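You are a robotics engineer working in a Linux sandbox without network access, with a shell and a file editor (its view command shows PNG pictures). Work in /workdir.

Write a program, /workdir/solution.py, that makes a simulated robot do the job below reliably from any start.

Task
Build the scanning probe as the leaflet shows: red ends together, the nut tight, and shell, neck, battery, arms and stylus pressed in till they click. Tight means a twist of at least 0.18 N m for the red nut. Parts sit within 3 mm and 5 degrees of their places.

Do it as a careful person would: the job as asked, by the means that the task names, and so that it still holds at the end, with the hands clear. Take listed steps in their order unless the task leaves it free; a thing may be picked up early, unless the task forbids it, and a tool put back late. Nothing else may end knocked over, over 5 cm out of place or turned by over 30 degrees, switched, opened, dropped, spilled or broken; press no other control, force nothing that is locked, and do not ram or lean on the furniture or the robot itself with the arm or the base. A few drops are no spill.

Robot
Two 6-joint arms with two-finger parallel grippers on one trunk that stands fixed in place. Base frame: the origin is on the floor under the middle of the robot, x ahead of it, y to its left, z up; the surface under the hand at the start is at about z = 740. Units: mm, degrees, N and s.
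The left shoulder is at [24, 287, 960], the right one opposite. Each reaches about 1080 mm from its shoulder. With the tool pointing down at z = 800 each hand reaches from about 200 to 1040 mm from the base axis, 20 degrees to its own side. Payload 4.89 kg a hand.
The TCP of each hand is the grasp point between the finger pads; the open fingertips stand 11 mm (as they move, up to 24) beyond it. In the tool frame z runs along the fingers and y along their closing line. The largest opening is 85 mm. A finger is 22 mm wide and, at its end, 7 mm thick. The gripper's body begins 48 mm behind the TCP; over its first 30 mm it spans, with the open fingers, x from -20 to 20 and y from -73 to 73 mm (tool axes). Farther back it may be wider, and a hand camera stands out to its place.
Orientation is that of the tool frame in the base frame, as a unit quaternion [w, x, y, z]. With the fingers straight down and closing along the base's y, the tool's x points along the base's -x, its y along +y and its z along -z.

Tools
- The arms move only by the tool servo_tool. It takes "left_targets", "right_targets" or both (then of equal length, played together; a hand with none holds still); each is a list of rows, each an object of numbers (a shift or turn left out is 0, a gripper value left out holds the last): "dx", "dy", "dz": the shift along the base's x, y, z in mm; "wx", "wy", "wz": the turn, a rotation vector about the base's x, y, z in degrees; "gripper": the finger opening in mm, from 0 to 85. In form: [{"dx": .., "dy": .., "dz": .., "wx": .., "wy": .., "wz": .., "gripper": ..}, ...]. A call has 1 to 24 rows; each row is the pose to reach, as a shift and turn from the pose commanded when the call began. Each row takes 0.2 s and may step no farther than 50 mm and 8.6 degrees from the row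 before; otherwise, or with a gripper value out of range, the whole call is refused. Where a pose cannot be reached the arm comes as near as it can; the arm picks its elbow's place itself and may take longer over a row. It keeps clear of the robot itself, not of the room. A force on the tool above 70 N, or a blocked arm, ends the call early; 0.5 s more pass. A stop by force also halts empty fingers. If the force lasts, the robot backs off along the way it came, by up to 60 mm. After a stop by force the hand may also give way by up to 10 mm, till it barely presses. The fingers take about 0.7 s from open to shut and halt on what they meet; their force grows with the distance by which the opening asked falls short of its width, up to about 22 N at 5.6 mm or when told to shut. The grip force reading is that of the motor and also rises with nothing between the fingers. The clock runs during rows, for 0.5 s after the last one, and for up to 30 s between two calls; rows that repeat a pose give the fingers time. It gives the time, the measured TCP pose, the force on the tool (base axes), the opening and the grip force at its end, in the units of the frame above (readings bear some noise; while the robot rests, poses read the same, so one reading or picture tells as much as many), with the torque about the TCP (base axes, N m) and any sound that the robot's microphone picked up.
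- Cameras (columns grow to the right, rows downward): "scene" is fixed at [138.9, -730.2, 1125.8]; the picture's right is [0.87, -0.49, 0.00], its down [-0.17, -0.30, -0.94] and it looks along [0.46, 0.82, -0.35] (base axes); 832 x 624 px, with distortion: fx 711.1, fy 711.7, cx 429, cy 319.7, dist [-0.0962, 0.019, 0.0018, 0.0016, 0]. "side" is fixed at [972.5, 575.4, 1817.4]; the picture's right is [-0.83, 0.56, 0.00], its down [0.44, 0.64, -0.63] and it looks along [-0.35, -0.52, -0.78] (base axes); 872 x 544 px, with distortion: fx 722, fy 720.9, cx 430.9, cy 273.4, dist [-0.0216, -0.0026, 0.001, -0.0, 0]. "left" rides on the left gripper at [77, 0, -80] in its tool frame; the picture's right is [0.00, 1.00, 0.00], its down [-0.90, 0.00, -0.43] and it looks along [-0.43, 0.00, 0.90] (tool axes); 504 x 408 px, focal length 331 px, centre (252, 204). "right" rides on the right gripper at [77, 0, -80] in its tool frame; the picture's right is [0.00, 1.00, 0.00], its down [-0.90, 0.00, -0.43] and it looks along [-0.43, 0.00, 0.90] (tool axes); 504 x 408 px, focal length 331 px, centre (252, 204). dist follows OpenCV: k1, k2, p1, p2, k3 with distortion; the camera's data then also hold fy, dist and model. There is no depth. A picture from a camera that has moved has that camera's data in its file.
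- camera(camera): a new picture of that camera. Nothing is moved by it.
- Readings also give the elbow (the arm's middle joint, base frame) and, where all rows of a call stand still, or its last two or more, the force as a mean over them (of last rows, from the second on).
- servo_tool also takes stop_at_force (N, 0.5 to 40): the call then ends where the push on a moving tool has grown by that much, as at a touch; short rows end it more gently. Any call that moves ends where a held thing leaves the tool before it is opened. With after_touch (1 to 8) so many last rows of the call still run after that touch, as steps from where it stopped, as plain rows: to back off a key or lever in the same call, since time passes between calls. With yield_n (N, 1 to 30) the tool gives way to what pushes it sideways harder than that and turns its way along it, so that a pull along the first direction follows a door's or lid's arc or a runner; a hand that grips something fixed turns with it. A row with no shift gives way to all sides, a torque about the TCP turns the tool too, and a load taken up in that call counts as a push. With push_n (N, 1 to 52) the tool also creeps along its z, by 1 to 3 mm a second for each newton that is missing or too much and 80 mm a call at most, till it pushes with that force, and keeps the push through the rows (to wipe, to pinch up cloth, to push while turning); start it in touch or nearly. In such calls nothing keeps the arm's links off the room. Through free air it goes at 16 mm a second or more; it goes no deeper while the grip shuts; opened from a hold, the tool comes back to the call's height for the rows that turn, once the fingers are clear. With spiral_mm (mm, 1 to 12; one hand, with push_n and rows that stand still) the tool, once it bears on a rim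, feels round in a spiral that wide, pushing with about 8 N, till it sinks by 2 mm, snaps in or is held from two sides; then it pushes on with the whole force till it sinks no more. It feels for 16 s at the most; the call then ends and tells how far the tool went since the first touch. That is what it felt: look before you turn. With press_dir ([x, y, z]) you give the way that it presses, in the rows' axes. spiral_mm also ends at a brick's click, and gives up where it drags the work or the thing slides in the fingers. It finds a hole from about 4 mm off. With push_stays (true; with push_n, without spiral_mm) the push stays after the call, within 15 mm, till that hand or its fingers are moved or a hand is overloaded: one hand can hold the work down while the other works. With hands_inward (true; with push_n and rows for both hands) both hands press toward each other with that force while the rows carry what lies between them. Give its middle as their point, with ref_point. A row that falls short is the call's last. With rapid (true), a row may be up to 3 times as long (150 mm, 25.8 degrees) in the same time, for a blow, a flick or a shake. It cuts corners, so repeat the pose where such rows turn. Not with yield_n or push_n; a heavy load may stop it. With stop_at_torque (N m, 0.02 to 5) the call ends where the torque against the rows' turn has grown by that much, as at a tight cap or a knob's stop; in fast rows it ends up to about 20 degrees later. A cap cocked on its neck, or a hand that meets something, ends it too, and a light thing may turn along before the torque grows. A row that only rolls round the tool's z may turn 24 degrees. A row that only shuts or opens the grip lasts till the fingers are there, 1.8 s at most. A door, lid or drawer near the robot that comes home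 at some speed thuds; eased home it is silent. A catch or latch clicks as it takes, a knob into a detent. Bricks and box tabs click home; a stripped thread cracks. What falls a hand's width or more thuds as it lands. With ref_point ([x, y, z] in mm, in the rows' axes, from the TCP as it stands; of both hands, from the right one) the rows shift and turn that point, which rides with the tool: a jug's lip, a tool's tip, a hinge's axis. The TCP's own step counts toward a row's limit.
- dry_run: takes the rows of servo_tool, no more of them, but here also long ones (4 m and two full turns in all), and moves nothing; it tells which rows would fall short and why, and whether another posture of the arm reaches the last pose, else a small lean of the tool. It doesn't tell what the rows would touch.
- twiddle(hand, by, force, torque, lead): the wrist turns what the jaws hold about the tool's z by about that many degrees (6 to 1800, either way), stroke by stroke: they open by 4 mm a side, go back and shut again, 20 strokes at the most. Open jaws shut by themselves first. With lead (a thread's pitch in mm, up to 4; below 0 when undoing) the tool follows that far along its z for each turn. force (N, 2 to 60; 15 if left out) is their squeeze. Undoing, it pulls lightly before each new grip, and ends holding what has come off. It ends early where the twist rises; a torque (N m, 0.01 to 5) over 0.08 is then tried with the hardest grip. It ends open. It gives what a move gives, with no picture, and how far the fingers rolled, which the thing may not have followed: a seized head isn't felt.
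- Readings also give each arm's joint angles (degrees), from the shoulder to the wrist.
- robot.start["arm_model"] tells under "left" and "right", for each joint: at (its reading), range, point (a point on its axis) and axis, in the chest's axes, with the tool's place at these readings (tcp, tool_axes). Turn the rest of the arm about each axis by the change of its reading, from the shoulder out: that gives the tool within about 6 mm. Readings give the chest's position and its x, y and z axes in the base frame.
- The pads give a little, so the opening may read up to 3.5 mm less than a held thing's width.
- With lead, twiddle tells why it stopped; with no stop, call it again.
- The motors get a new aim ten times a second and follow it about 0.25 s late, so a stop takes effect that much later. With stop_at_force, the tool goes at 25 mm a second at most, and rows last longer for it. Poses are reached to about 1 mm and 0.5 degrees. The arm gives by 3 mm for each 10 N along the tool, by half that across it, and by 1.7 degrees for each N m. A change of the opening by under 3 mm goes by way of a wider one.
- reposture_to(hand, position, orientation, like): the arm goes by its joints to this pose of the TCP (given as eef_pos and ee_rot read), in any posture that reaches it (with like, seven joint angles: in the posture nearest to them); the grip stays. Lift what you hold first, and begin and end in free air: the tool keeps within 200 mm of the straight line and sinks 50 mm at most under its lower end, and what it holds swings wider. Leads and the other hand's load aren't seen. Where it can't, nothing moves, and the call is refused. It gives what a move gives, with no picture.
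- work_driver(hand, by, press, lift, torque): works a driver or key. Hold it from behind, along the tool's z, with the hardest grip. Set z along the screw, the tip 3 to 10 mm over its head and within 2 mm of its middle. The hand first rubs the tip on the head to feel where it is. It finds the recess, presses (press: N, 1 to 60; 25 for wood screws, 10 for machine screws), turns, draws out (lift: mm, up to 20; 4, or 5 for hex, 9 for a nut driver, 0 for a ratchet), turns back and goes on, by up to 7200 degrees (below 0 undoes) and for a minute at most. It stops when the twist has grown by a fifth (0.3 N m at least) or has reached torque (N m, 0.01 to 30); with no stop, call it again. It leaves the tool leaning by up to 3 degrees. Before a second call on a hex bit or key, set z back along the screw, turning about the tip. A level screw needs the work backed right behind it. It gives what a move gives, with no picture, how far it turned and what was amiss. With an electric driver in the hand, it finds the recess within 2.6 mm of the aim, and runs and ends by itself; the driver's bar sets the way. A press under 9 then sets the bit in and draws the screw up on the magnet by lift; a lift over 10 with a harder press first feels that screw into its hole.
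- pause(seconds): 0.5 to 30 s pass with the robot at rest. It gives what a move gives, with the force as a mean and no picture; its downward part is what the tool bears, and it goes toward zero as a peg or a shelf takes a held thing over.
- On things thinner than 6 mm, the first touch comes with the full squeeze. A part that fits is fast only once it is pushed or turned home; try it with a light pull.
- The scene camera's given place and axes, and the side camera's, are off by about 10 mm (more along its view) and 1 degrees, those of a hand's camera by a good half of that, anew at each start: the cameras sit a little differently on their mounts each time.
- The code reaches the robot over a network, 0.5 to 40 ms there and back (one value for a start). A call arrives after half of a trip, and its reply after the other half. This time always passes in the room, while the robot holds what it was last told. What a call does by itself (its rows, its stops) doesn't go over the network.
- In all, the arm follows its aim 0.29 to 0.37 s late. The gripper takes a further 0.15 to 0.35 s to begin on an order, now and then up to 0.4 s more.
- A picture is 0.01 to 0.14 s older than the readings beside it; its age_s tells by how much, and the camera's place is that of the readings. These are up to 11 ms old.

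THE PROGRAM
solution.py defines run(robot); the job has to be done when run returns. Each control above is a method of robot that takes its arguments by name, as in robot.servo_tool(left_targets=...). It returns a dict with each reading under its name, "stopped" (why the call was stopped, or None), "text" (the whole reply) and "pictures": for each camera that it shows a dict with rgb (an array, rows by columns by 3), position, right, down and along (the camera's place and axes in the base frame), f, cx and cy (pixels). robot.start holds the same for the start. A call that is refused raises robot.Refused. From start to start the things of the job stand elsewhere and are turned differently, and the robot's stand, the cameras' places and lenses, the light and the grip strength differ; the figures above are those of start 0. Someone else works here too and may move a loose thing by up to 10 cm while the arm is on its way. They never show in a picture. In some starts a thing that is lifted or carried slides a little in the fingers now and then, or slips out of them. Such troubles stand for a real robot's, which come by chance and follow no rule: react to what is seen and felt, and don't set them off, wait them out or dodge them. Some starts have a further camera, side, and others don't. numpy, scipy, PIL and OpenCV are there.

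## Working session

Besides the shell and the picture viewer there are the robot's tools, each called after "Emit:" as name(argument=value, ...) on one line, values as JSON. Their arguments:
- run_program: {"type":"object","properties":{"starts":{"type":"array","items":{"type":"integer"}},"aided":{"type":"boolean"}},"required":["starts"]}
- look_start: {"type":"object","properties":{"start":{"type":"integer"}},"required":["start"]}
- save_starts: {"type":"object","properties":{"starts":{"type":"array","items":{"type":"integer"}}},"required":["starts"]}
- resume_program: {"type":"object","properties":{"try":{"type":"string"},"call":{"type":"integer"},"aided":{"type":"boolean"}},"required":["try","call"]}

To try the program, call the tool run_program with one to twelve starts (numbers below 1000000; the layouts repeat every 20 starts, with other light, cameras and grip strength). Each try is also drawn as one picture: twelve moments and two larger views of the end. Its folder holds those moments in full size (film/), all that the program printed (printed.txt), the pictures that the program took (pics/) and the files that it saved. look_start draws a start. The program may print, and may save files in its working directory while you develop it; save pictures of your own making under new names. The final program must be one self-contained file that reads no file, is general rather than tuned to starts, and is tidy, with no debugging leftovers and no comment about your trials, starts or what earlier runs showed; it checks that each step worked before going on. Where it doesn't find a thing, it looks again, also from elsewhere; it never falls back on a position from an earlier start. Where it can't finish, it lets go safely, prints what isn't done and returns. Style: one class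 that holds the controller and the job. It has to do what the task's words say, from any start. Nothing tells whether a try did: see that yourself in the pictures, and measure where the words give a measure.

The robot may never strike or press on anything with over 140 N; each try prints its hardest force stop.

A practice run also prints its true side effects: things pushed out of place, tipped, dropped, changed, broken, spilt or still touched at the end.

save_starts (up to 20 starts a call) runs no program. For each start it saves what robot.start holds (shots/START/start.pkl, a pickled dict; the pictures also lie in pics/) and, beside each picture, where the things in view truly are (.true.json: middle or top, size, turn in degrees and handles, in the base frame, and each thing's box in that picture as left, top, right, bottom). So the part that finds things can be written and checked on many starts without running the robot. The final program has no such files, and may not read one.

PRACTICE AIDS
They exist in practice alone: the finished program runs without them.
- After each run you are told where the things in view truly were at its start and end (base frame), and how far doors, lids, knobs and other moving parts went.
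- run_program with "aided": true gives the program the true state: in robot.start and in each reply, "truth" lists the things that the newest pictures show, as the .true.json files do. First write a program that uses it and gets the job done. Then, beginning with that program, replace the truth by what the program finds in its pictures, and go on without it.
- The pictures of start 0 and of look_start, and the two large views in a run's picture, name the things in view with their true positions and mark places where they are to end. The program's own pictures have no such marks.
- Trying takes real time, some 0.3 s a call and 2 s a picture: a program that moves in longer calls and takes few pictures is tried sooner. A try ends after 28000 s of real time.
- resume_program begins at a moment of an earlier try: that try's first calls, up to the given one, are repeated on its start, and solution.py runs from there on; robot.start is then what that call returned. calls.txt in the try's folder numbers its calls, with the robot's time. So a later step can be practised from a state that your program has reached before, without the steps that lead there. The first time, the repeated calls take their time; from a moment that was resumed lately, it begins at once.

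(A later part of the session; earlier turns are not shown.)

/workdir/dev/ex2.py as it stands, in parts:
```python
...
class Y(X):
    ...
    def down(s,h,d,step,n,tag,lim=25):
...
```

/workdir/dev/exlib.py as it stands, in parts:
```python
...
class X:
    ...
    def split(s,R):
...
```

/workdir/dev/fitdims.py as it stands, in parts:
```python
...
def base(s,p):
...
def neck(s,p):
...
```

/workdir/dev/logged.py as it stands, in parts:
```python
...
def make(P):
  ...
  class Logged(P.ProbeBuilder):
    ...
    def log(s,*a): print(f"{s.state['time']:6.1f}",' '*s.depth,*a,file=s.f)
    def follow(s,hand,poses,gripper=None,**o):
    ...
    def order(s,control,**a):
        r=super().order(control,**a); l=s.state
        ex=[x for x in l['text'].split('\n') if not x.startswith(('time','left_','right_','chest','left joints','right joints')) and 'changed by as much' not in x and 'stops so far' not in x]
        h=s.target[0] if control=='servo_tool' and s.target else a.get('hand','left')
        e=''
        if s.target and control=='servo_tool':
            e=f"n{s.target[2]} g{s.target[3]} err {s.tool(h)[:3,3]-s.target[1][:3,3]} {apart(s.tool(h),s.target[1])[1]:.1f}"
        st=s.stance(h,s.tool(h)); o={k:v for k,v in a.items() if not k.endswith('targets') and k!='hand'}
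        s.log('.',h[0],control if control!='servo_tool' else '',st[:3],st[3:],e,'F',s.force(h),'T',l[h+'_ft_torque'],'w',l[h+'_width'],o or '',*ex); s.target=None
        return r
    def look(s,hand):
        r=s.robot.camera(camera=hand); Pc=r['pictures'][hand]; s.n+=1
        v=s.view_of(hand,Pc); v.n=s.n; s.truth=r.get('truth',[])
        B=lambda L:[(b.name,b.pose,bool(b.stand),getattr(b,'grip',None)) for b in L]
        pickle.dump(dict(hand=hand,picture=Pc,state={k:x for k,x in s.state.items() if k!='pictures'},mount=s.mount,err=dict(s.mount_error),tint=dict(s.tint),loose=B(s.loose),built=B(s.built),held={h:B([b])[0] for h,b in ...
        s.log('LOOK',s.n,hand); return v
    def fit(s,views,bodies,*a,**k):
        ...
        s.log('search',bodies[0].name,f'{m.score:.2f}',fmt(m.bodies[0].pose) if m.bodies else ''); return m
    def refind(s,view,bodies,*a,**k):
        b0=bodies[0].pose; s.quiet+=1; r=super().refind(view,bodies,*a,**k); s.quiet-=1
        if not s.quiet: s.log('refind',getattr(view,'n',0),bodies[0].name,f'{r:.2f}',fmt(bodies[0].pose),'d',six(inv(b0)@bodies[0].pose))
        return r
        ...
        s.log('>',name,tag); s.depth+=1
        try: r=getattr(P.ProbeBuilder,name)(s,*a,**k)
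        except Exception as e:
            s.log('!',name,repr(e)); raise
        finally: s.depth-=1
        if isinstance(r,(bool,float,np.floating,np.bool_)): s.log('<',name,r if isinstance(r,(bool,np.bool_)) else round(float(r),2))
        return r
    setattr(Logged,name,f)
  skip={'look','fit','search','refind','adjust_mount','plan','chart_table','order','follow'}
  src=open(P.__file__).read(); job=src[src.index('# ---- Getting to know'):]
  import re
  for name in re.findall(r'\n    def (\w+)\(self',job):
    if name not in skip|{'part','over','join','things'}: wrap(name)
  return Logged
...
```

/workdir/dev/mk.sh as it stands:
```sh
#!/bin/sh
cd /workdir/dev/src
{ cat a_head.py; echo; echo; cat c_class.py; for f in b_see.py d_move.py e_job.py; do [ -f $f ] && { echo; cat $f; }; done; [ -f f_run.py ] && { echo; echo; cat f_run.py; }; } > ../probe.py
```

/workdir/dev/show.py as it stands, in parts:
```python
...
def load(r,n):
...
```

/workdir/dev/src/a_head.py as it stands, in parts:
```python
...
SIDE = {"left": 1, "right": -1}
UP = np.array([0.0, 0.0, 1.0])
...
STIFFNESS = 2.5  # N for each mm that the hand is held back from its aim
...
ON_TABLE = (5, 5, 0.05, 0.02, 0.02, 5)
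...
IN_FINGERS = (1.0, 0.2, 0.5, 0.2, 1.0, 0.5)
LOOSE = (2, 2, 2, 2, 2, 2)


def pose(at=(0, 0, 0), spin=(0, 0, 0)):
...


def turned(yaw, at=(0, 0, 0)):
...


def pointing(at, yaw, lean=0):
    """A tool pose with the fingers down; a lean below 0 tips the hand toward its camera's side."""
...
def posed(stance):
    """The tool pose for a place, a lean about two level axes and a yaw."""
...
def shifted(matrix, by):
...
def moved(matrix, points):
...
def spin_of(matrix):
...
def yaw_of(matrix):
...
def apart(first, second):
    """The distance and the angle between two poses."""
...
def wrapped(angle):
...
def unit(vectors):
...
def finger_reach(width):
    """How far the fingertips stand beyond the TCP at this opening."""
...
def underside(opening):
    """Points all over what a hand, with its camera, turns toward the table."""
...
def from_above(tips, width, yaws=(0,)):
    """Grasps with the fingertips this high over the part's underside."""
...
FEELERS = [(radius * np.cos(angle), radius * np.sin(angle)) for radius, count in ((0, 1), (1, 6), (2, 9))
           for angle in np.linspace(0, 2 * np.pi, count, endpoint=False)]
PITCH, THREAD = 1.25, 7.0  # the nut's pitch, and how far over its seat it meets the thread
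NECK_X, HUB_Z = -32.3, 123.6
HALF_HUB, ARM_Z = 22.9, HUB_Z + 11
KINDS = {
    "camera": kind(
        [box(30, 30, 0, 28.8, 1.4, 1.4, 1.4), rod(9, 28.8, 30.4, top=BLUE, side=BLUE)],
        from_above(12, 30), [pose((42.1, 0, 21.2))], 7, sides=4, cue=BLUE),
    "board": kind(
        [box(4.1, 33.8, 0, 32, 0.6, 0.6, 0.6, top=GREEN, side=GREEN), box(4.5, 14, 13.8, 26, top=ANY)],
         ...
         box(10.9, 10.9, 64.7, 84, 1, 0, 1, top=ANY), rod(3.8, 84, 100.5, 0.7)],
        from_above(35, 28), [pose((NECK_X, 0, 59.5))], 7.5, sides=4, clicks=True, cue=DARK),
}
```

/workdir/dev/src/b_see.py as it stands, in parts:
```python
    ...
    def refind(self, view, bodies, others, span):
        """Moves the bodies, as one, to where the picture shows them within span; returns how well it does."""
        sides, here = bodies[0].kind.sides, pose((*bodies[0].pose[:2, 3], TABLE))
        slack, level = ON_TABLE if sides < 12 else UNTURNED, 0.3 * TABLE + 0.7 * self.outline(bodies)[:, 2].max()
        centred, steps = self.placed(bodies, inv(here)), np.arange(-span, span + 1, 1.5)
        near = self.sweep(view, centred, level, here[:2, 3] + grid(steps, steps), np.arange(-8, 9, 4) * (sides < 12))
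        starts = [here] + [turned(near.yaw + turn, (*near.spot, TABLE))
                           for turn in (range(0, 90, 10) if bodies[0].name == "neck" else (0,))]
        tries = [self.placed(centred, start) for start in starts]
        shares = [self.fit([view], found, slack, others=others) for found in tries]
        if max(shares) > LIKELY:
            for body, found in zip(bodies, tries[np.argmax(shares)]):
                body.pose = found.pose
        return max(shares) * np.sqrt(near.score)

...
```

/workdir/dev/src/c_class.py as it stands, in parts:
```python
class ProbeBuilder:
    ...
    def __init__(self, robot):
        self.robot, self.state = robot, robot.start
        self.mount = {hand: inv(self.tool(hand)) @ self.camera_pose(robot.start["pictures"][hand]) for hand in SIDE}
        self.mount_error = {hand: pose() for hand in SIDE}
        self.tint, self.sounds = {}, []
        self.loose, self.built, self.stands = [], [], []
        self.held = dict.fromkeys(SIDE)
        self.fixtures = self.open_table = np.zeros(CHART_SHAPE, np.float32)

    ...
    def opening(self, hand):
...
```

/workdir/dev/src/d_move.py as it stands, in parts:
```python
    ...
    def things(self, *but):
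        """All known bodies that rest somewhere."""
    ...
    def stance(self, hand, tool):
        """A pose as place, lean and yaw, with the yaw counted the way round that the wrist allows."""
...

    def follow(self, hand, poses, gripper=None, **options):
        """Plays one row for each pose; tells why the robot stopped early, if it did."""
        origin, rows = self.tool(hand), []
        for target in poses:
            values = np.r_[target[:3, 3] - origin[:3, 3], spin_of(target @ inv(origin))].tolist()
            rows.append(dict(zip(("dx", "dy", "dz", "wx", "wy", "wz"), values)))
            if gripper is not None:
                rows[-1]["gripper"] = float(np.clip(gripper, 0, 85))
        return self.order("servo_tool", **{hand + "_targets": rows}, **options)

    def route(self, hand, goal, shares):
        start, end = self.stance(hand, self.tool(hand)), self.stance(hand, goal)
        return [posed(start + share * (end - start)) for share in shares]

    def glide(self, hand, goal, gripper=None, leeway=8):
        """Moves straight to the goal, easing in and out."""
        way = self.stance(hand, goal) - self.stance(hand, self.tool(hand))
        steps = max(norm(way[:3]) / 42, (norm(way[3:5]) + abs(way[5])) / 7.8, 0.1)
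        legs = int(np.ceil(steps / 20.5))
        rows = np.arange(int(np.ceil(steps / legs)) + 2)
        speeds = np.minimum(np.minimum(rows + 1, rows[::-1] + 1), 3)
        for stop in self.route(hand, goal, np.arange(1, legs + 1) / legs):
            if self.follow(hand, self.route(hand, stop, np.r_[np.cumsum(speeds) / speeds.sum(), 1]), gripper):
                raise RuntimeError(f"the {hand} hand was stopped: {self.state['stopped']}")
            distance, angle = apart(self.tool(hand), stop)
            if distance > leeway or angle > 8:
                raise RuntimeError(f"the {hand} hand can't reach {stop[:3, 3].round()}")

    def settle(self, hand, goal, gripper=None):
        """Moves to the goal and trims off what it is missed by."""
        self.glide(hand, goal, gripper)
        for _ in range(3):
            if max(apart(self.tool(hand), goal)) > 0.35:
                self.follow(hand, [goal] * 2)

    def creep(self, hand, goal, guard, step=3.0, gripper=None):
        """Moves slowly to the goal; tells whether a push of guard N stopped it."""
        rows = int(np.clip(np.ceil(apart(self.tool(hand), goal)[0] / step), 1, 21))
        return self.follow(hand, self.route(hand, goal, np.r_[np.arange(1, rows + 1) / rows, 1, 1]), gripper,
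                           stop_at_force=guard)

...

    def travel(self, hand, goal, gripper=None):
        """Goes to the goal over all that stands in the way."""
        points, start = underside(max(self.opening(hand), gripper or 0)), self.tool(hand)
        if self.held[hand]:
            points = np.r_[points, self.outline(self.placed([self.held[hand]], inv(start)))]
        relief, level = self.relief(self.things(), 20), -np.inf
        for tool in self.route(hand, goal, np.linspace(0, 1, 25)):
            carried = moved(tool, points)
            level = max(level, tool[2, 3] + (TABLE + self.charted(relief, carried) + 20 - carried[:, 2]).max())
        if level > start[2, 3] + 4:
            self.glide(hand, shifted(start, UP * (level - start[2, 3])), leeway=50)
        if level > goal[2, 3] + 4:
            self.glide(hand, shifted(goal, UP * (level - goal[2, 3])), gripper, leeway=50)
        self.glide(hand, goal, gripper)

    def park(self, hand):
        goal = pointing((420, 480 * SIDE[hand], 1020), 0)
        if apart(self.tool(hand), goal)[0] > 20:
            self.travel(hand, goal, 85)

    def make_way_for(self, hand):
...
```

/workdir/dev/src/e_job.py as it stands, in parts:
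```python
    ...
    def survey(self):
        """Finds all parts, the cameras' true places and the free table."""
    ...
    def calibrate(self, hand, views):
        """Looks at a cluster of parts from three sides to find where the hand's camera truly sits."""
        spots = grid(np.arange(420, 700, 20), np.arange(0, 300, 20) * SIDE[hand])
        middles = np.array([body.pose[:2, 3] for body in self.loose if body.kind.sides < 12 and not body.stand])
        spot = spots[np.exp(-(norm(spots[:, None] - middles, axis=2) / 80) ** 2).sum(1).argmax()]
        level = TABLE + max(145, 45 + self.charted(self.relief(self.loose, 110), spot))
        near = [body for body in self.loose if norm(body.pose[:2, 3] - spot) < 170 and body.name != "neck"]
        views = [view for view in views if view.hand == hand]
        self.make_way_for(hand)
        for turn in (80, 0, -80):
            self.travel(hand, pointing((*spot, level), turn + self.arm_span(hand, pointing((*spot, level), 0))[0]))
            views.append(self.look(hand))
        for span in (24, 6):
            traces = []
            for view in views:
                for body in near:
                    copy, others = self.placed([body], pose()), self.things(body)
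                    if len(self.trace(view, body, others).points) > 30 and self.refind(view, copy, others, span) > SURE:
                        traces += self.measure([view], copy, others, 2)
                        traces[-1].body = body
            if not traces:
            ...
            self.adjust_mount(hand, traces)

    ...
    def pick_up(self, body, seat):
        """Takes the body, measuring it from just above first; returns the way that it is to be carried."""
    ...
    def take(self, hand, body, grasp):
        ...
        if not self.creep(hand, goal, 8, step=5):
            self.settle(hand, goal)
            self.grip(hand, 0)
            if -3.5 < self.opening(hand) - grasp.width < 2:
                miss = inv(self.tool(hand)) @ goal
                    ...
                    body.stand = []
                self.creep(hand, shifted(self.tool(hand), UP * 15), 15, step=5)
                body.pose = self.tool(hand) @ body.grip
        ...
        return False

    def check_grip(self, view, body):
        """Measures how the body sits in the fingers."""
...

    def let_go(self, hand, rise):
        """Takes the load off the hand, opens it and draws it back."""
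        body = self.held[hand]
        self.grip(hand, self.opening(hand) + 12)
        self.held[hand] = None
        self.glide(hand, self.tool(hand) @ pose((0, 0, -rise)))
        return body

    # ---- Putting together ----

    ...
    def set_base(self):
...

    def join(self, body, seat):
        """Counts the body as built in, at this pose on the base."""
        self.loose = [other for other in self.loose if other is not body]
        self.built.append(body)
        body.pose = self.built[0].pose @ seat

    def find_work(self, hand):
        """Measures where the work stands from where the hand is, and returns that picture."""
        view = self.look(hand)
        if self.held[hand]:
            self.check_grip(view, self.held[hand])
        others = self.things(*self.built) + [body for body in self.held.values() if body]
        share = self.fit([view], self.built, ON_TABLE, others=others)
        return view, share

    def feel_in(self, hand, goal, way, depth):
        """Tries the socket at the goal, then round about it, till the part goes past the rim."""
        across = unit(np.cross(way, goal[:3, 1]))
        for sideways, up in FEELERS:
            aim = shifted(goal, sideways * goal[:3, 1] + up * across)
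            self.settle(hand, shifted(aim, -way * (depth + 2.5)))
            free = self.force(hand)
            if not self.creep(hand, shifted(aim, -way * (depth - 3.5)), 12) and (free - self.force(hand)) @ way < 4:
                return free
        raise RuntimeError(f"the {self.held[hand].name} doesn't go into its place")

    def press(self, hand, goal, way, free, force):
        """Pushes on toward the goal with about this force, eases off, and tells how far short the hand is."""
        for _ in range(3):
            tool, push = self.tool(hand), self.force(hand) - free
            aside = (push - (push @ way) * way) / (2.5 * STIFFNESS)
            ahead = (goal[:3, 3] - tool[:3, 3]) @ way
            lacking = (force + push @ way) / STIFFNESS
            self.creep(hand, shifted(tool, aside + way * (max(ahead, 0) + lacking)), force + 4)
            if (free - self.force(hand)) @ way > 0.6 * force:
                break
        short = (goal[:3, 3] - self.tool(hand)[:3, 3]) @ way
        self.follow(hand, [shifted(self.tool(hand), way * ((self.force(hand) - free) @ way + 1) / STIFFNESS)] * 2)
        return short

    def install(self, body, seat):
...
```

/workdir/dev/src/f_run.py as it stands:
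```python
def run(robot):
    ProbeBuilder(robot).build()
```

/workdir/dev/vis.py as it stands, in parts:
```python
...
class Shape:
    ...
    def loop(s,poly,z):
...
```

View /tmp/m.png

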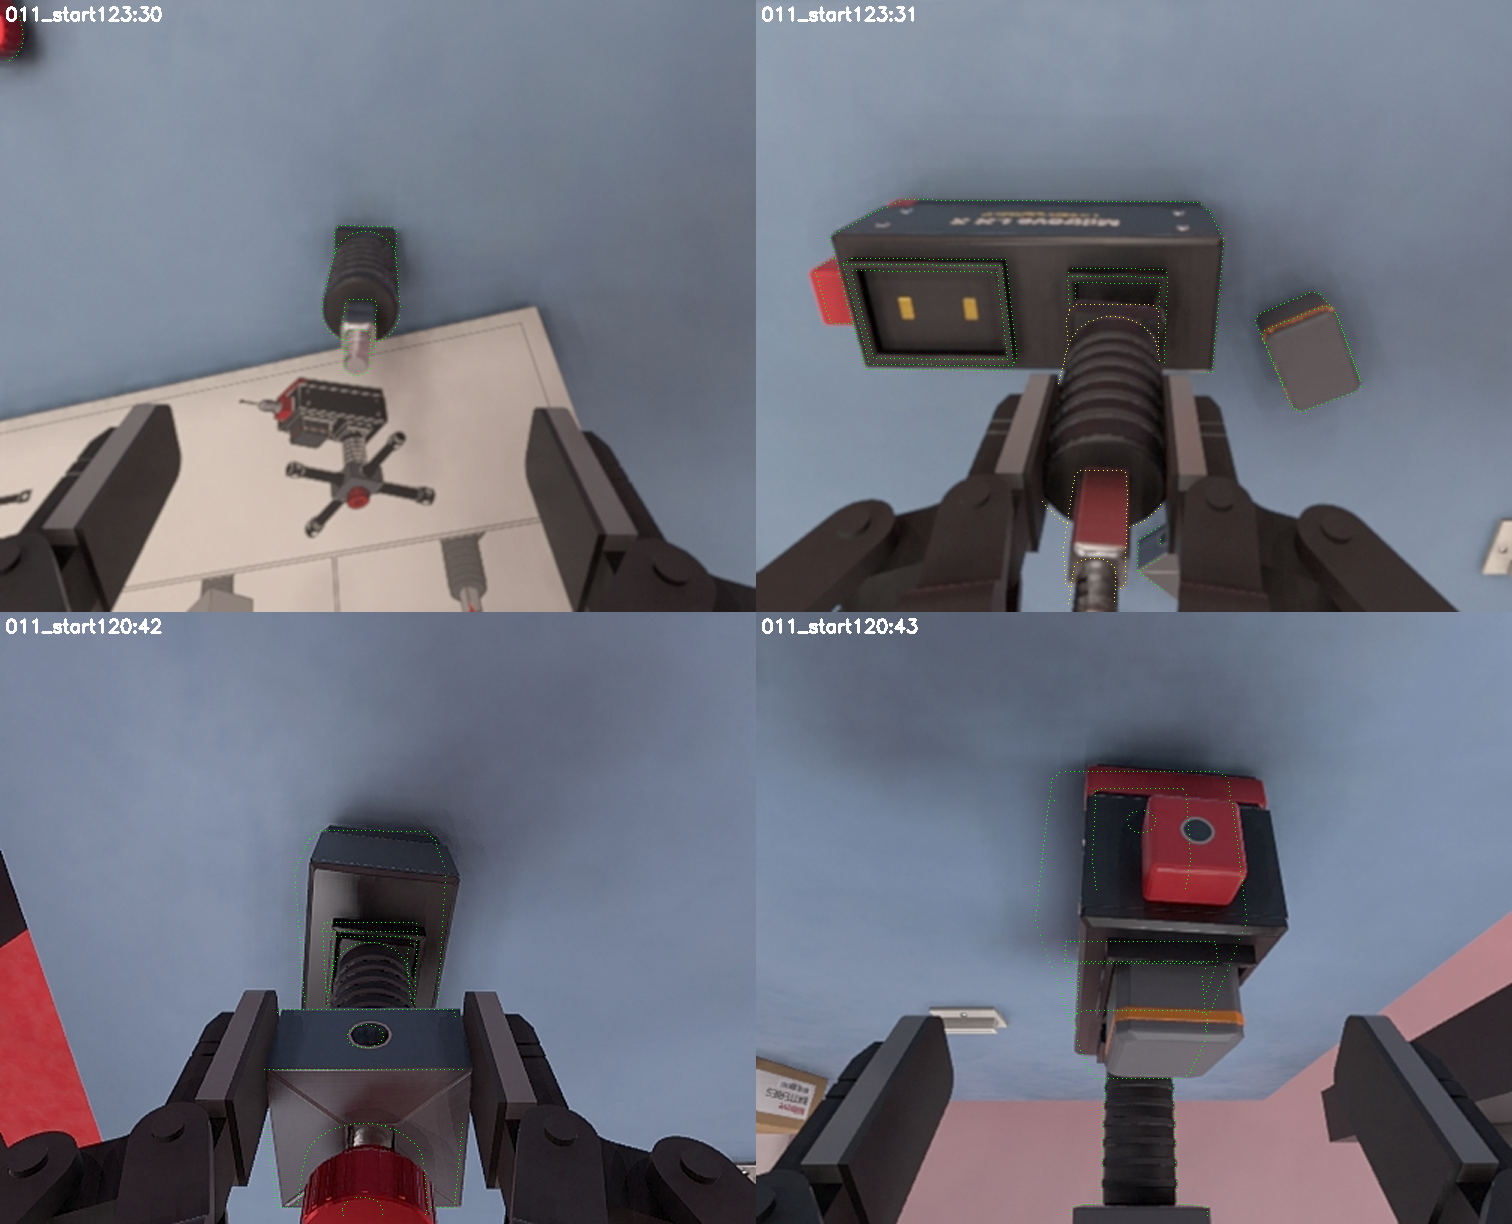

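```bash
cd /workdir
grep -h -o "stopped[^']*" runs/00[3-9]*/printed.txt | sed 's/[0-9]\+/N/g' | sort | uniq -c | sort -rn | head; grep -h "out of reach" runs/0*/printed.txt | head -3 | cut -c1-500
cd dev; python3 - <<'E'
p='src/a_head.py'; s=open(p).read()
s=s.replace("from_above(35, 28)","from_above(66.5, 11)")
s=s.replace("LOOSE = (2, 2, 2, 2, 2, 2)\n","ON_PEG = (0.4, 0.4, 0.3, 0.02, 0.02, 3)\nLOOSE = (2, 2, 2, 2, 2, 2)\n")
s=s.replace("NECK_X, HUB_Z = -32.3, 123.6\n","PLAY = 4.5  # how far the hub turns either way on the neck's square peg\nNECK_X, HUB_Z = -32.3, 123.6\n")
open(p,'w').write(s)

p='src/b_see.py'; s=open(p).read()
s=s.replace("np.arange(-span, span + 1, 1.5)","np.arange(-span, span + 1, max(1.5, span / 16))")
open(p,'w').write(s)

p='src/c_class.py'; s=open(p).read()
s=s.replace('''        self.held = dict.fromkeys(SIDE)
''','''        self.held, self.steadying = dict.fromkeys(SIDE), set()
        self.aim = {hand: self.tool(hand) for hand in SIDE}
''')
open(p,'w').write(s)

p='src/d_move.py'; s=open(p).read()
old=s[s.index("    def follow(self"):s.index("    def travel(self")]
s=s.replace(old,'''    def follow(self, hand, poses, gripper=None, **options):
        """Plays one row for each pose; tells why the robot stopped early, if it did."""
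        origin, rows = self.aim[hand], []
        for target in poses:
            values = np.r_[target[:3, 3] - origin[:3, 3], spin_of(target @ inv(origin))].tolist()
            rows.append(dict(zip(("dx", "dy", "dz", "wx", "wy", "wz"), values)))
            if gripper is not None:
                rows[-1]["gripper"] = float(np.clip(gripper, 0, 85))
        stopped = self.order("servo_tool", **{hand + "_targets": rows}, **options)
        cut_short = stopped or "out of reach" in self.state["text"] or apart(self.tool(hand), poses[-1])[0] > 12
        self.aim[hand] = self.tool(hand) if cut_short else poses[-1]
        return stopped

    def route(self, hand, goal, shares):
        start, end = self.stance(hand, self.aim[hand]), self.stance(hand, goal)
        return [posed(start + share * (end - start)) for share in shares]

    def glide(self, hand, goal, gripper=None, leeway=8):
        """Moves straight to the goal through free air, easing in and out."""
        way = self.stance(hand, goal) - self.stance(hand, self.aim[hand])
        steps = max(norm(way[:3]) / 42, (norm(way[3:5]) + abs(way[5])) / 7.8, 0.1)
        legs = int(np.ceil(steps / 20.5))
        rows = np.arange(int(np.ceil(steps / legs)) + 2)
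        speeds = np.minimum(np.minimum(rows + 1, rows[::-1] + 1), 3)
        for stop in self.route(hand, goal, np.arange(1, legs + 1) / legs):
            if self.follow(hand, self.route(hand, stop, np.r_[np.cumsum(speeds) / speeds.sum(), 1]), gripper):
                raise RuntimeError(f"the {hand} hand was stopped: {self.state['stopped']}")
            distance, angle = apart(self.tool(hand), stop)
            if distance > leeway or angle > 8:
                raise RuntimeError(f"the {hand} hand can't reach {stop[:3, 3].round()}")
            self.aim[hand] = self.route(hand, self.tool(hand), [0.25])[0]

    def creep(self, hand, goal, guard, step=3.0, gripper=None):
        """Moves slowly to the goal; tells whether a push of guard N stopped it."""
        rows = int(np.clip(np.ceil(apart(self.aim[hand], goal)[0] / step), 1, 21))
        return self.follow(hand, self.route(hand, goal, np.r_[np.arange(1, rows + 1) / rows, 1, 1]), gripper,
                           stop_at_force=guard)

    def grip(self, hand, opening):
        self.follow(hand, [self.aim[hand]], opening)

''')
s=s.replace("points, start = underside(max(self.opening(hand), gripper or 0)), self.tool(hand)","points, start = underside(max(self.opening(hand), gripper or 0)), self.aim[hand]")
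s=s.replace("if apart(self.tool(hand), goal)[0] > 20:","if hand not in self.steadying and apart(self.tool(hand), goal)[0] > 20:")
open(p,'w').write(s)

p='src/e_job.py'; s=open(p).read()
s=s.replace("for span in (24, 6):","for span in (36, 12, 5):")
s=s.replace("            self.settle(hand, goal)\n            self.grip(hand, 0)\n            if -3.5","            self.grip(hand, 0)\n            if -3.5")
s=s.replace("self.creep(hand, shifted(self.tool(hand), UP * 15), 15, step=5)","self.creep(hand, shifted(goal, UP * 15), 15, step=5)")
old=s[s.index("    def let_go(self"):s.index("    # ---- Putting together")]
s=s.replace(old,'''    def let_go(self, hand, rise):
        """Opens the hand and draws it back."""
        self.held[hand] = None
        self.steadying.discard(hand)
        self.grip(hand, self.opening(hand) + 12)
        self.glide(hand, self.aim[hand] @ pose((0, 0, -rise)))

''')
old=s[s.index("    def join(self"):]
s=s.replace(old,'''    def join(self, body, seat):
        """Counts the body as built in, at this pose on the base."""
        self.loose = [other for other in self.loose if other is not body]
        self.built.append(body)
        body.seat = seat
        body.pose = self.work_frame(body.name) @ seat

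    def crown(self):
        """The hub and what it carries: these can turn a little on the neck."""
        return [body for body in self.built if body.name in ("hub", "nut", "arm")]

    def work_frame(self, name="base"):
        """The frame in which the seat of this kind of part is given."""
        anchor = self.crown()[0] if name in ("nut", "arm") else self.built[0]
        return anchor.pose @ inv(anchor.seat)

    def find_work(self, hand):
        """Measures, from where the hand is, what it holds and where the work stands."""
        view, crown = self.look(hand), self.crown()
        if self.held[hand]:
            self.check_grip(view, self.held[hand])
        trunk = [body for body in self.built if body.name not in ("hub", "nut", "arm")]
        others = self.things(*self.built) + [body for body in self.held.values() if body]
        before = trunk[0].pose
        share = self.fit([view], trunk, ON_TABLE, others=others + crown, reaches=(8, 4, 2))
        if crown:
            if "left" not in self.steadying:
                for body in crown:
                    body.pose = trunk[0].pose @ inv(before) @ body.pose
            self.fit([view], crown, ON_PEG, others=others + trunk)
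        return view, share

    def feel_in(self, hand, goal, way, depth):
        """Tries the socket at the goal, then round about it, till the part goes past the rim."""
        across = unit(np.cross(way, goal[:3, 1]))
        for sideways, up in FEELERS:
            aim = shifted(goal, sideways * goal[:3, 1] + up * across)
            self.creep(hand, shifted(aim, -way * (depth + 2.5)), 10, step=5)
            free = self.force(hand)
            if not self.creep(hand, shifted(aim, -way * (depth - 3.5)), 12) and (free - self.force(hand)) @ way < 4:
                return free
        raise RuntimeError(f"the {self.held[hand].name} doesn't go into its place")

    def press(self, hand, goal, way, free, clicks):
        """Pushes on to the goal, harder each time, till the part is home; eases off and tells whether it is."""
        snaps, home = self.sounds.count("snap"), False
        for force in (4, 6.5, 9, 12, 15):
            tool, push = self.tool(hand), self.force(hand) - free
            aside = (push - (push @ way) * way) / (3 * STIFFNESS)
            ahead = (goal[:3, 3] - self.aim[hand][:3, 3]) @ way + force / STIFFNESS
            self.creep(hand, shifted(self.aim[hand], aside + way * ahead), force + 8)
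            short = (goal[:3, 3] - self.tool(hand)[:3, 3]) @ way
            home = self.sounds.count("snap") > snaps if clicks else short < 1.2
            if home:
                break
        push = self.force(hand) - free
        self.follow(hand, [shifted(self.aim[hand], (push + (push @ way) * way) / (2 * STIFFNESS))] * 2)
        return home

    def install(self, body, seat):
        """Takes the body, measures it and the work in one picture, and puts it in."""
        part = body.kind
        way = self.pick_up(body, self.work_frame(body.name) @ seat)
        hand, seat = way.hand, inv(self.work_frame(body.name)) @ way.seat
        inward = way.seat[:3, :3] @ part.way_in
        ready = shifted(way.seat @ inv(body.grip), -inward * (part.clear + 15)) @ pose((0, part.peek, 0))
        if part.way_in[0]:
            self.travel(hand, shifted(ready, -inward * 90))
            self.glide(hand, ready)
        else:
            self.travel(hand, ready)
        self.find_work(hand)
        place = self.work_frame(body.name) @ seat
        goal, inward = place @ inv(body.grip), place[:3, :3] @ part.way_in
        if part.clear > part.depth:
            self.glide(hand, shifted(goal, -inward * (part.clear + 8)))
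        free = self.feel_in(hand, goal, inward, part.depth)
        proud = THREAD if body.name == "nut" else 0
        if not self.press(hand, shifted(goal, -inward * proud), inward, free, part.clicks):
            raise RuntimeError(f"the {body.name} doesn't go home")
        self.let_go(hand, 60)
        self.join(body, seat)
        body.pose = shifted(body.pose, -inward * proud)
        self.find_work(hand)

    def hold_work(self, hand, grasp, width):
        """Grips the work at a pose that is given on the base."""
        for _ in range(4):
            self.travel(hand, self.work_frame() @ grasp @ pose((0, 0, -60)), 85)
            self.find_work(hand)
            goal = self.work_frame() @ grasp
            self.glide(hand, goal @ pose((0, 0, -40)), width + 14)
            if not self.creep(hand, goal, 6, step=5):
                self.grip(hand, 0)
                if abs(self.opening(hand) - width) < 3:
                    self.steadying.add(hand)
                    return
            self.let_go(hand, 60)
        raise RuntimeError("the probe can't be held")

    def turn_work(self, yaw):
        """Grips the hub with the left hand, turns the work on its base to this yaw and keeps hold of it."""
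        self.make_way_for("left")
        facing = 90 * round((-90 - yaw) / 90)
        grasp = turned(facing, (NECK_X, 0, 0)) @ pointing((-22, 0, HUB_Z + 5 + finger_reach(46)), 0)
        self.hold_work("left", grasp, 46)
        centre, turn = pose(self.work_frame()[:3, 3]), wrapped(yaw - yaw_of(self.work_frame()))
        start = self.aim["left"]
        shares = (1 - np.cos(np.linspace(0, np.pi, int(abs(turn) / 4.5) + 3)[1:])) / 2
        frames = [centre @ turned(turn * share) @ inv(centre) @ self.work_frame() for share in shares]
        on_hub = inv(self.work_frame()) @ start
        peg = pose((NECK_X, 0, 0))
        twisted = peg @ turned(np.sign(turn) * PLAY) @ inv(peg) @ on_hub
        self.follow("left", [frame @ twisted for frame in frames])
        self.follow("left", [frames[-1] @ on_hub] * 2)
        for body in self.built:
            body.pose = frames[-1] @ inv(centre @ pose(spin=spin_of(self.work_frame()))) @ body.pose if False else frames[-1] @ body.seat
        self.find_work("left")

    def tighten_nut(self):
        """The right hand holds the shell while the left one runs the nut down."""
        nut = self.built[-1]
        if abs(wrapped(yaw_of(self.work_frame()) - 270)) > 20:
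            self.turn_work(270)
            self.let_go("left", 60)
        self.make_way_for("right")
        self.hold_work("right", pointing((48, 0, 52), 180, -35), 56)
        top = pointing(moved(self.work_frame(), nut.seat[:3, 3]) + UP * (THREAD + 4 + finger_reach(27)), -20)
        self.travel("left", shifted(top, UP * 45), 41)
        self.creep("left", top, 6, step=5)
        for _ in range(5):
            stopped = self.order("twiddle", hand="left", by=1800, lead=PITCH, torque=0.26)
            self.aim["left"] = self.tool("left")
            if stopped:
                break
        nut.pose = self.work_frame("nut") @ nut.seat
        self.let_go("left", 60)
        self.find_work("left")
        self.let_go("right", 70)

    def build(self):
        self.survey()
        self.set_base()
        for name in ("laser", "board", "camera", "shell", "neck", "battery", "hub", "nut"):
            self.install(self.part(name), KINDS[name].seats[0])
        self.tighten_nut()
        for seat in KINDS["arm"].seats:
            self.turn_work(90 - yaw_of(seat))
            self.install(self.part("arm"), seat)
            if seat is KINDS["arm"].seats[-1]:
                self.install(self.part("stylus"), KINDS["stylus"].seats[0])
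            self.let_go("left", 60)
        self.park("right")
        self.find_work("left")
        self.park("left")
''')
s=s.replace("frames[-1] @ inv(centre @ pose(spin=spin_of(self.work_frame()))) @ body.pose if False else frames[-1] @ body.seat","frames[-1] @ body.seat")
open(p,'w').write(s)

p='logged.py'; s=open(p).read()
s=s.replace("and 'changed by as much' not in x and 'stops so far' not in x]","and 'stops so far' not in x]; ex=[x[:110] for x in ex]")
s=s.replace("skip|{'part','over','join','things'}","skip|{'part','over','join','things','crown','work_frame'}")
s=s.replace("s.log('LOOK',s.n,hand); return v","""T={t['name'].split()[-1]:t for t in s.truth}
        s.log('LOOK',s.n,hand,*([f"{k} {T[k]['centre']} {T[k]['yaw']}" for k in ('shell','neck','hub','nut') if k in T] if len(s.built)>8 else [])); return v""")
s=s.replace("    def refind(s,view,bodies,*a,**k):","""    def calibrate(s,*a):
        s.quiet+=1; super().calibrate(*a); s.quiet-=1
    def refind(s,view,bodies,*a,**k):""").replace("skip={'look',","skip={'calibrate','look',")
open(p,'w').write(s)
E
sh mk.sh; python3 -c "import probe"; python3 - <<'E'
import pickle
d=pickle.load(open('/workdir/runs/011_start121/v045.pkl','rb')); print(d['truth'][:3])
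E
```

```text
      8 stopped in row N (left hand): the force on the tool changed by as much as was asked; the commanded pose now lies on the row
      2 stopped in row N (right hand): the held thing left the tool; the commanded pose is now the measured one
      2 stopped in row N (right hand): the force on the tool changed by as much as was asked; the commanded pose now lies on the row
      1 stopped in row N (right hand): the torque grew by the amount asked; the commanded pose is now the measured one
      1 stopped in row N (left hand): the held thing left the tool; the commanded pose is now the measured one
      1 stopped
   NOTE 10.5 ["right hand out of reach, approached as far as the arm can: row 3 (row 3: the arm would meet the robot's body; short by 37.0 mm and 0.0 degrees)"]
   NOTE 42.4 ['right hand out of reach, approached as far as the arm can: row 18 (row 18: joint 6 at its end (1 is at the shoulder); short by 1.0 mm and 4.0 degrees)']
   NOTE 43.3 ['right hand out of reach, approached as far as the arm can: row 1 (row 1: joint 6 at its end (1 is at the shoulder); short by 12.0 mm and 1.0 degrees)']
[{'name': 'scanner base', 'centre': [399.0, 70.0, 755.0], 'size': [140.0, 56.0, 30.0], 'yaw': -90.0, 'tilt': 0, 'foot_top_z': [740.0, 770.0]}, {'name': 'laser module', 'centre': [399.0, 112.0, 776.0], 'size': [22.0, 22.0, 30.0], 'yaw': 56.0, 'tilt': 0, 'foot_top_z': [761.0, 791.0]}, {'name': 'camera module', 'centre': [399.0, 27.0, 776.0], 'size': [30.0, 30.0, 30.0], 'yaw': 0.0, 'tilt': 0, 'foot_top_z': [761.0, 791.0]}]
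```

```bash
cd /workdir/dev; python3 - <<'E'
p='src/d_move.py'; s=open(p).read()
old=s[s.index("        cut_short = stopped"):s.index("        return stopped\n")]
s=s.replace(old,'''        tool, way = self.tool(hand), unit(poses[-1][:3, 3] - origin[:3, 3])
        if "lies on the row" in self.state["text"]:
            self.aim[hand] = shifted(poses[-1], way * ((tool[:3, 3] - poses[-1][:3, 3]) @ way))
        elif stopped or "out of reach" in self.state["text"] or apart(tool, poses[-1])[0] > 12:
            self.aim[hand] = tool
        else:
            self.aim[hand] = poses[-1]
''')
open(p,'w').write(s)
E
sh mk.sh; python3 -c "import probe"
```

```text
(no output)
```

Emit:
run_program(starts=[124,125,126,127], aided=true)

```text
start 124: the program ran to its end; ended at 784 s after 335 calls; force stops 0; side effects: sc hub is still touched; sc stylus is still touched; picture: runs/012_start124/film.png
truly, at the start (base frame, mm): scanner base middle [599.0, -40.0, 755.0], turned 74.0 degrees; laser module middle [681.0, -18.0, 755.0], turned 52.0 degrees; camera module middle [453.0, -116.0, 755.0], turned -98.0 degrees; circuit board middle [540.0, 152.0, 759.0], turned -90.0 degrees; target hub middle [540.0, -282.0, 751.0], turned -53.0 degrees; scanner shell middle [663.0, 190.0, 765.0], turned 151.0 degrees; scanner neck middle [730.0, 34.0, 790.0], turned -154.0 degrees; grey battery middle [425.0, 112.0, 753.0], turned -95.0 degrees; red nut middle [414.0, -28.0, 748.0], turned -35.0 degrees; probe stylus middle [534.0, -386.0, 764.0], turned -90.0 degrees; target arm middle [652.0, -205.0, 763.0], turned -90.0 degrees; target arm middle [652.0, -255.0, 763.0], turned -90.0 degrees; target arm middle [652.0, -306.0, 763.0], turned -90.0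 degrees; target arm middle [652.0, -356.0, 763.0], turned -90.0 degrees; module carton middle [850.0, -520.0, 770.0], turned -95.0 degrees; battery carton middle [830.0, 330.0, 770.0], turned -84.0 degrees
truly, at the end (base frame, mm): scanner base middle [573.0, 4.0, 755.0], turned -85.0 degrees; laser module middle [569.0, 47.0, 776.0], turned 57.0 degrees; camera module middle [577.0, -38.0, 776.0], turned 5.0 degrees; circuit board middle [573.0, 4.0, 777.0], turned -84.0 degrees; target hub middle [570.0, 35.0, 875.0], turned -90.0 degrees; scanner shell middle [574.0, -4.0, 782.0], turned -85.0 degrees; scanner neck middle [570.0, 35.0, 850.0], turned -85.0 degrees; grey battery middle [577.0, -31.0, 812.0], turned -85.0 degrees; red nut middle [570.0, 35.0, 893.0], turned -56.0 degrees; probe stylus middle [588.0, -121.0, 779.0], turned 8.0 degrees; target arm middle [628.0, 35.0, 874.0], turned 90.0 degrees; target arm middle [570.0, 92.0, 875.0], turned -179.0 degrees; target arm middle [513.0, 34.0, 875.0], turned -90.0 degrees; target arm middle [571.0, -23.0, 874.0], turned 1.0 degrees; scanner leaflet middle [901.0, 7.0, 873.0], turned -98.0 degrees; battery carton middle [830.0, 330.0, 770.0], turned -84.0 degrees
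FAILED RuntimeError("the stylus doesn't go home")
t 784.1 real 1121 built ['base', 'laser', 'board', 'camera', 'shell', 'neck', 'battery', 'hub', 'nut', 'arm', 'arm', 'arm', 'arm'] ['snap', 'snap', 'snap', 'snap', 'snap', 'snap', 'snap', 'pop']

start 125: the program ran to its end; ended at 105 s after 39 calls; force stops 0; side effects: sc base is still touched; picture: runs/012_start125/film.png
truly, at the start (base frame, mm): scanner base middle [458.0, 180.0, 755.0], turned -61.0 degrees; laser module middle [559.0, 59.0, 755.0], turned -174.0 degrees; camera module middle [354.0, 213.0, 755.0], turned -80.0 degrees; circuit board middle [540.0, 302.0, 759.0], turned -90.0 degrees; target hub middle [558.0, -70.0, 751.0], turned 102.0 degrees; scanner shell middle [716.0, 296.0, 765.0], turned 15.0 degrees; scanner neck middle [652.0, -316.0, 790.0], turned -132.0 degrees; grey battery middle [643.0, 119.0, 753.0], turned -107.0 degrees; red nut middle [739.0, 134.0, 748.0], turned 129.0 degrees; probe stylus middle [534.0, -236.0, 764.0], turned -90.0 degrees; target arm middle [652.0, -55.0, 763.0], turned -90.0 degrees; target arm middle [652.0, -105.0, 763.0], turned -90.0 degrees; target arm middle [652.0, -156.0, 763.0], turned -90.0 degrees; target arm middle [652.0, -206.0, 763.0], turned -90.0 degrees; module carton middle [850.0, -370.0, 770.0], turned -95.0 degrees; scanner leaflet middle [878.0, -56.0, 873.0], turned -91.0 degrees
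truly, at the end (base frame, mm): scanner base middle [460.0, 139.0, 755.0], turned -120.0 degrees; laser module middle [559.0, 59.0, 755.0], turned -174.0 degrees; camera module middle [354.0, 213.0, 755.0], turned -80.0 degrees; circuit board middle [540.0, 302.0, 759.0], turned -90.0 degrees; target hub middle [558.0, -70.0, 751.0], turned 102.0 degrees; scanner shell middle [716.0, 296.0, 765.0], turned 15.0 degrees; scanner neck middle [652.0, -316.0, 790.0], turned -132.0 degrees; grey battery middle [643.0, 119.0, 753.0], turned -107.0 degrees; red nut middle [739.0, 134.0, 748.0], turned 129.0 degrees; probe stylus middle [534.0, -236.0, 764.0], turned -90.0 degrees; target arm middle [652.0, -55.0, 763.0], turned -90.0 degrees; target arm middle [652.0, -105.0, 763.0], turned -90.0 degrees; target arm middle [652.0, -156.0, 763.0], turned -90.0 degrees; target arm middle [652.0, -206.0, 763.0], turned -90.0 degrees
FAILED RuntimeError('the left hand was stopped: stopped in row 11 (left hand): the held thing left the tool; the commanded pose is now the measured one')
t 104.6 real 126 built [] []

start 126: the program ran to its end; ended at 276 s after 145 calls; force stops 0; side effects: none; picture: runs/012_start126/film.png
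truly, at the start (base frame, mm): scanner base middle [803.0, 263.0, 755.0], turned -3.0 degrees; laser module middle [708.0, 91.0, 755.0], turned 152.0 degrees; camera module middle [810.0, 345.0, 755.0], turned -15.0 degrees; circuit board middle [690.0, 302.0, 759.0], turned -90.0 degrees; target hub middle [676.0, -324.0, 751.0], turned -8.0 degrees; scanner shell middle [546.0, 118.0, 765.0], turned 57.0 degrees; scanner neck middle [653.0, -48.0, 790.0], turned -96.0 degrees; grey battery middle [743.0, 173.0, 753.0], turned -66.0 degrees; red nut middle [564.0, -6.0, 748.0], turned -106.0 degrees; probe stylus middle [684.0, -236.0, 764.0], turned -90.0 degrees; target arm middle [802.0, -55.0, 763.0], turned -90.0 degrees; target arm middle [802.0, -105.0, 763.0], turned -90.0 degrees; target arm middle [802.0, -156.0, 763.0], turned -90.0 degrees; target arm middle [802.0, -206.0, 763.0], turned -90.0 degrees
truly, at the end (base frame, mm): scanner base middle [511.0, 250.0, 755.0], turned -150.0 degrees; laser module middle [549.0, 271.0, 776.0], turned 156.0 degrees; camera module middle [475.0, 229.0, 776.0], turned 30.0 degrees; circuit board middle [512.0, 250.0, 777.0], turned -150.0 degrees; target hub middle [676.0, -324.0, 751.0], turned -8.0 degrees; scanner shell middle [504.0, 246.0, 782.0], turned -150.0 degrees; scanner neck middle [539.0, 266.0, 849.0], turned -60.0 degrees; grey battery middle [692.0, 184.0, 753.0], turned -47.0 degrees; red nut middle [564.0, -6.0, 748.0], turned -106.0 degrees; probe stylus middle [684.0, -236.0, 764.0], turned -90.0 degrees; target arm middle [802.0, -55.0, 763.0], turned -90.0 degrees; target arm middle [802.0, -105.0, 763.0], turned -90.0 degrees; target arm middle [802.0, -156.0, 763.0], turned -90.0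 degrees; target arm middle [802.0, -206.0, 763.0], turned -90.0 degrees
FAILED RuntimeError('the left hand was stopped: stopped in row 11 (left hand): the held thing left the tool; the commanded pose is now the measured one')
t 276.2 real 274 built ['base', 'laser', 'board', 'camera', 'shell', 'neck'] ['snap', 'snap', 'thud']

start 127: the program ran to its end; ended at 212 s after 110 calls; force stops 0; side effects: sc camera is still touched; picture: runs/012_start127/film.png
truly, at the start (base frame, mm): scanner base middle [472.0, -132.0, 755.0], turned 50.0 degrees; laser module middle [610.0, -140.0, 755.0], turned 93.0 degrees; camera module middle [469.0, 192.0, 755.0], turned 68.0 degrees; circuit board middle [540.0, 152.0, 759.0], turned -90.0 degrees; target hub middle [444.0, -343.0, 751.0], turned 75.0 degrees; scanner shell middle [600.0, 23.0, 765.0], turned 84.0 degrees; scanner neck middle [690.0, 61.0, 790.0], turned 54.0 degrees; grey battery middle [728.0, -18.0, 753.0], turned -170.0 degrees; red nut middle [741.0, -127.0, 748.0], turned -20.0 degrees; probe stylus middle [534.0, -386.0, 764.0], turned -90.0 degrees; target arm middle [652.0, -205.0, 763.0], turned -90.0 degrees; target arm middle [652.0, -255.0, 763.0], turned -90.0 degrees; target arm middle [652.0, -306.0, 763.0], turned -90.0 degrees; target arm middle [652.0, -356.0, 763.0], turned -90.0 degrees; battery carton middle [830.0, 330.0, 770.0], turned -84.0 degrees; scanner leaflet middle [895.0, -38.0, 873.0], turned -88.0 degrees
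truly, at the end (base frame, mm): scanner base middle [440.0, 10.0, 755.0], turned -90.0 degrees; laser module middle [441.0, 52.0, 776.0], turned 49.0 degrees; camera module middle [440.0, -32.0, 776.0], turned -1.0 degrees; circuit board middle [440.0, 10.0, 777.0], turned -90.0 degrees; target hub middle [444.0, -343.0, 751.0], turned 75.0 degrees; scanner shell middle [600.0, 23.0, 765.0], turned 84.0 degrees; scanner neck middle [690.0, 61.0, 790.0], turned 54.0 degrees; grey battery middle [728.0, -18.0, 753.0], turned -170.0 degrees; red nut middle [741.0, -127.0, 748.0], turned -20.0 degrees; probe stylus middle [534.0, -386.0, 764.0], turned -90.0 degrees; target arm middle [652.0, -205.0, 763.0], turned -90.0 degrees; target arm middle [652.0, -255.0, 763.0], turned -90.0 degrees; target arm middle [652.0, -306.0, 763.0], turned -90.0 degrees; target arm middle [652.0, -356.0, 763.0], turned -90.0 degrees; scanner leaflet middle [895.0, -38.0, 873.0], turned -88.0 degrees
FAILED RuntimeError("the camera doesn't go home")
t 211.6 real 221 built ['base', 'laser', 'board'] []
```

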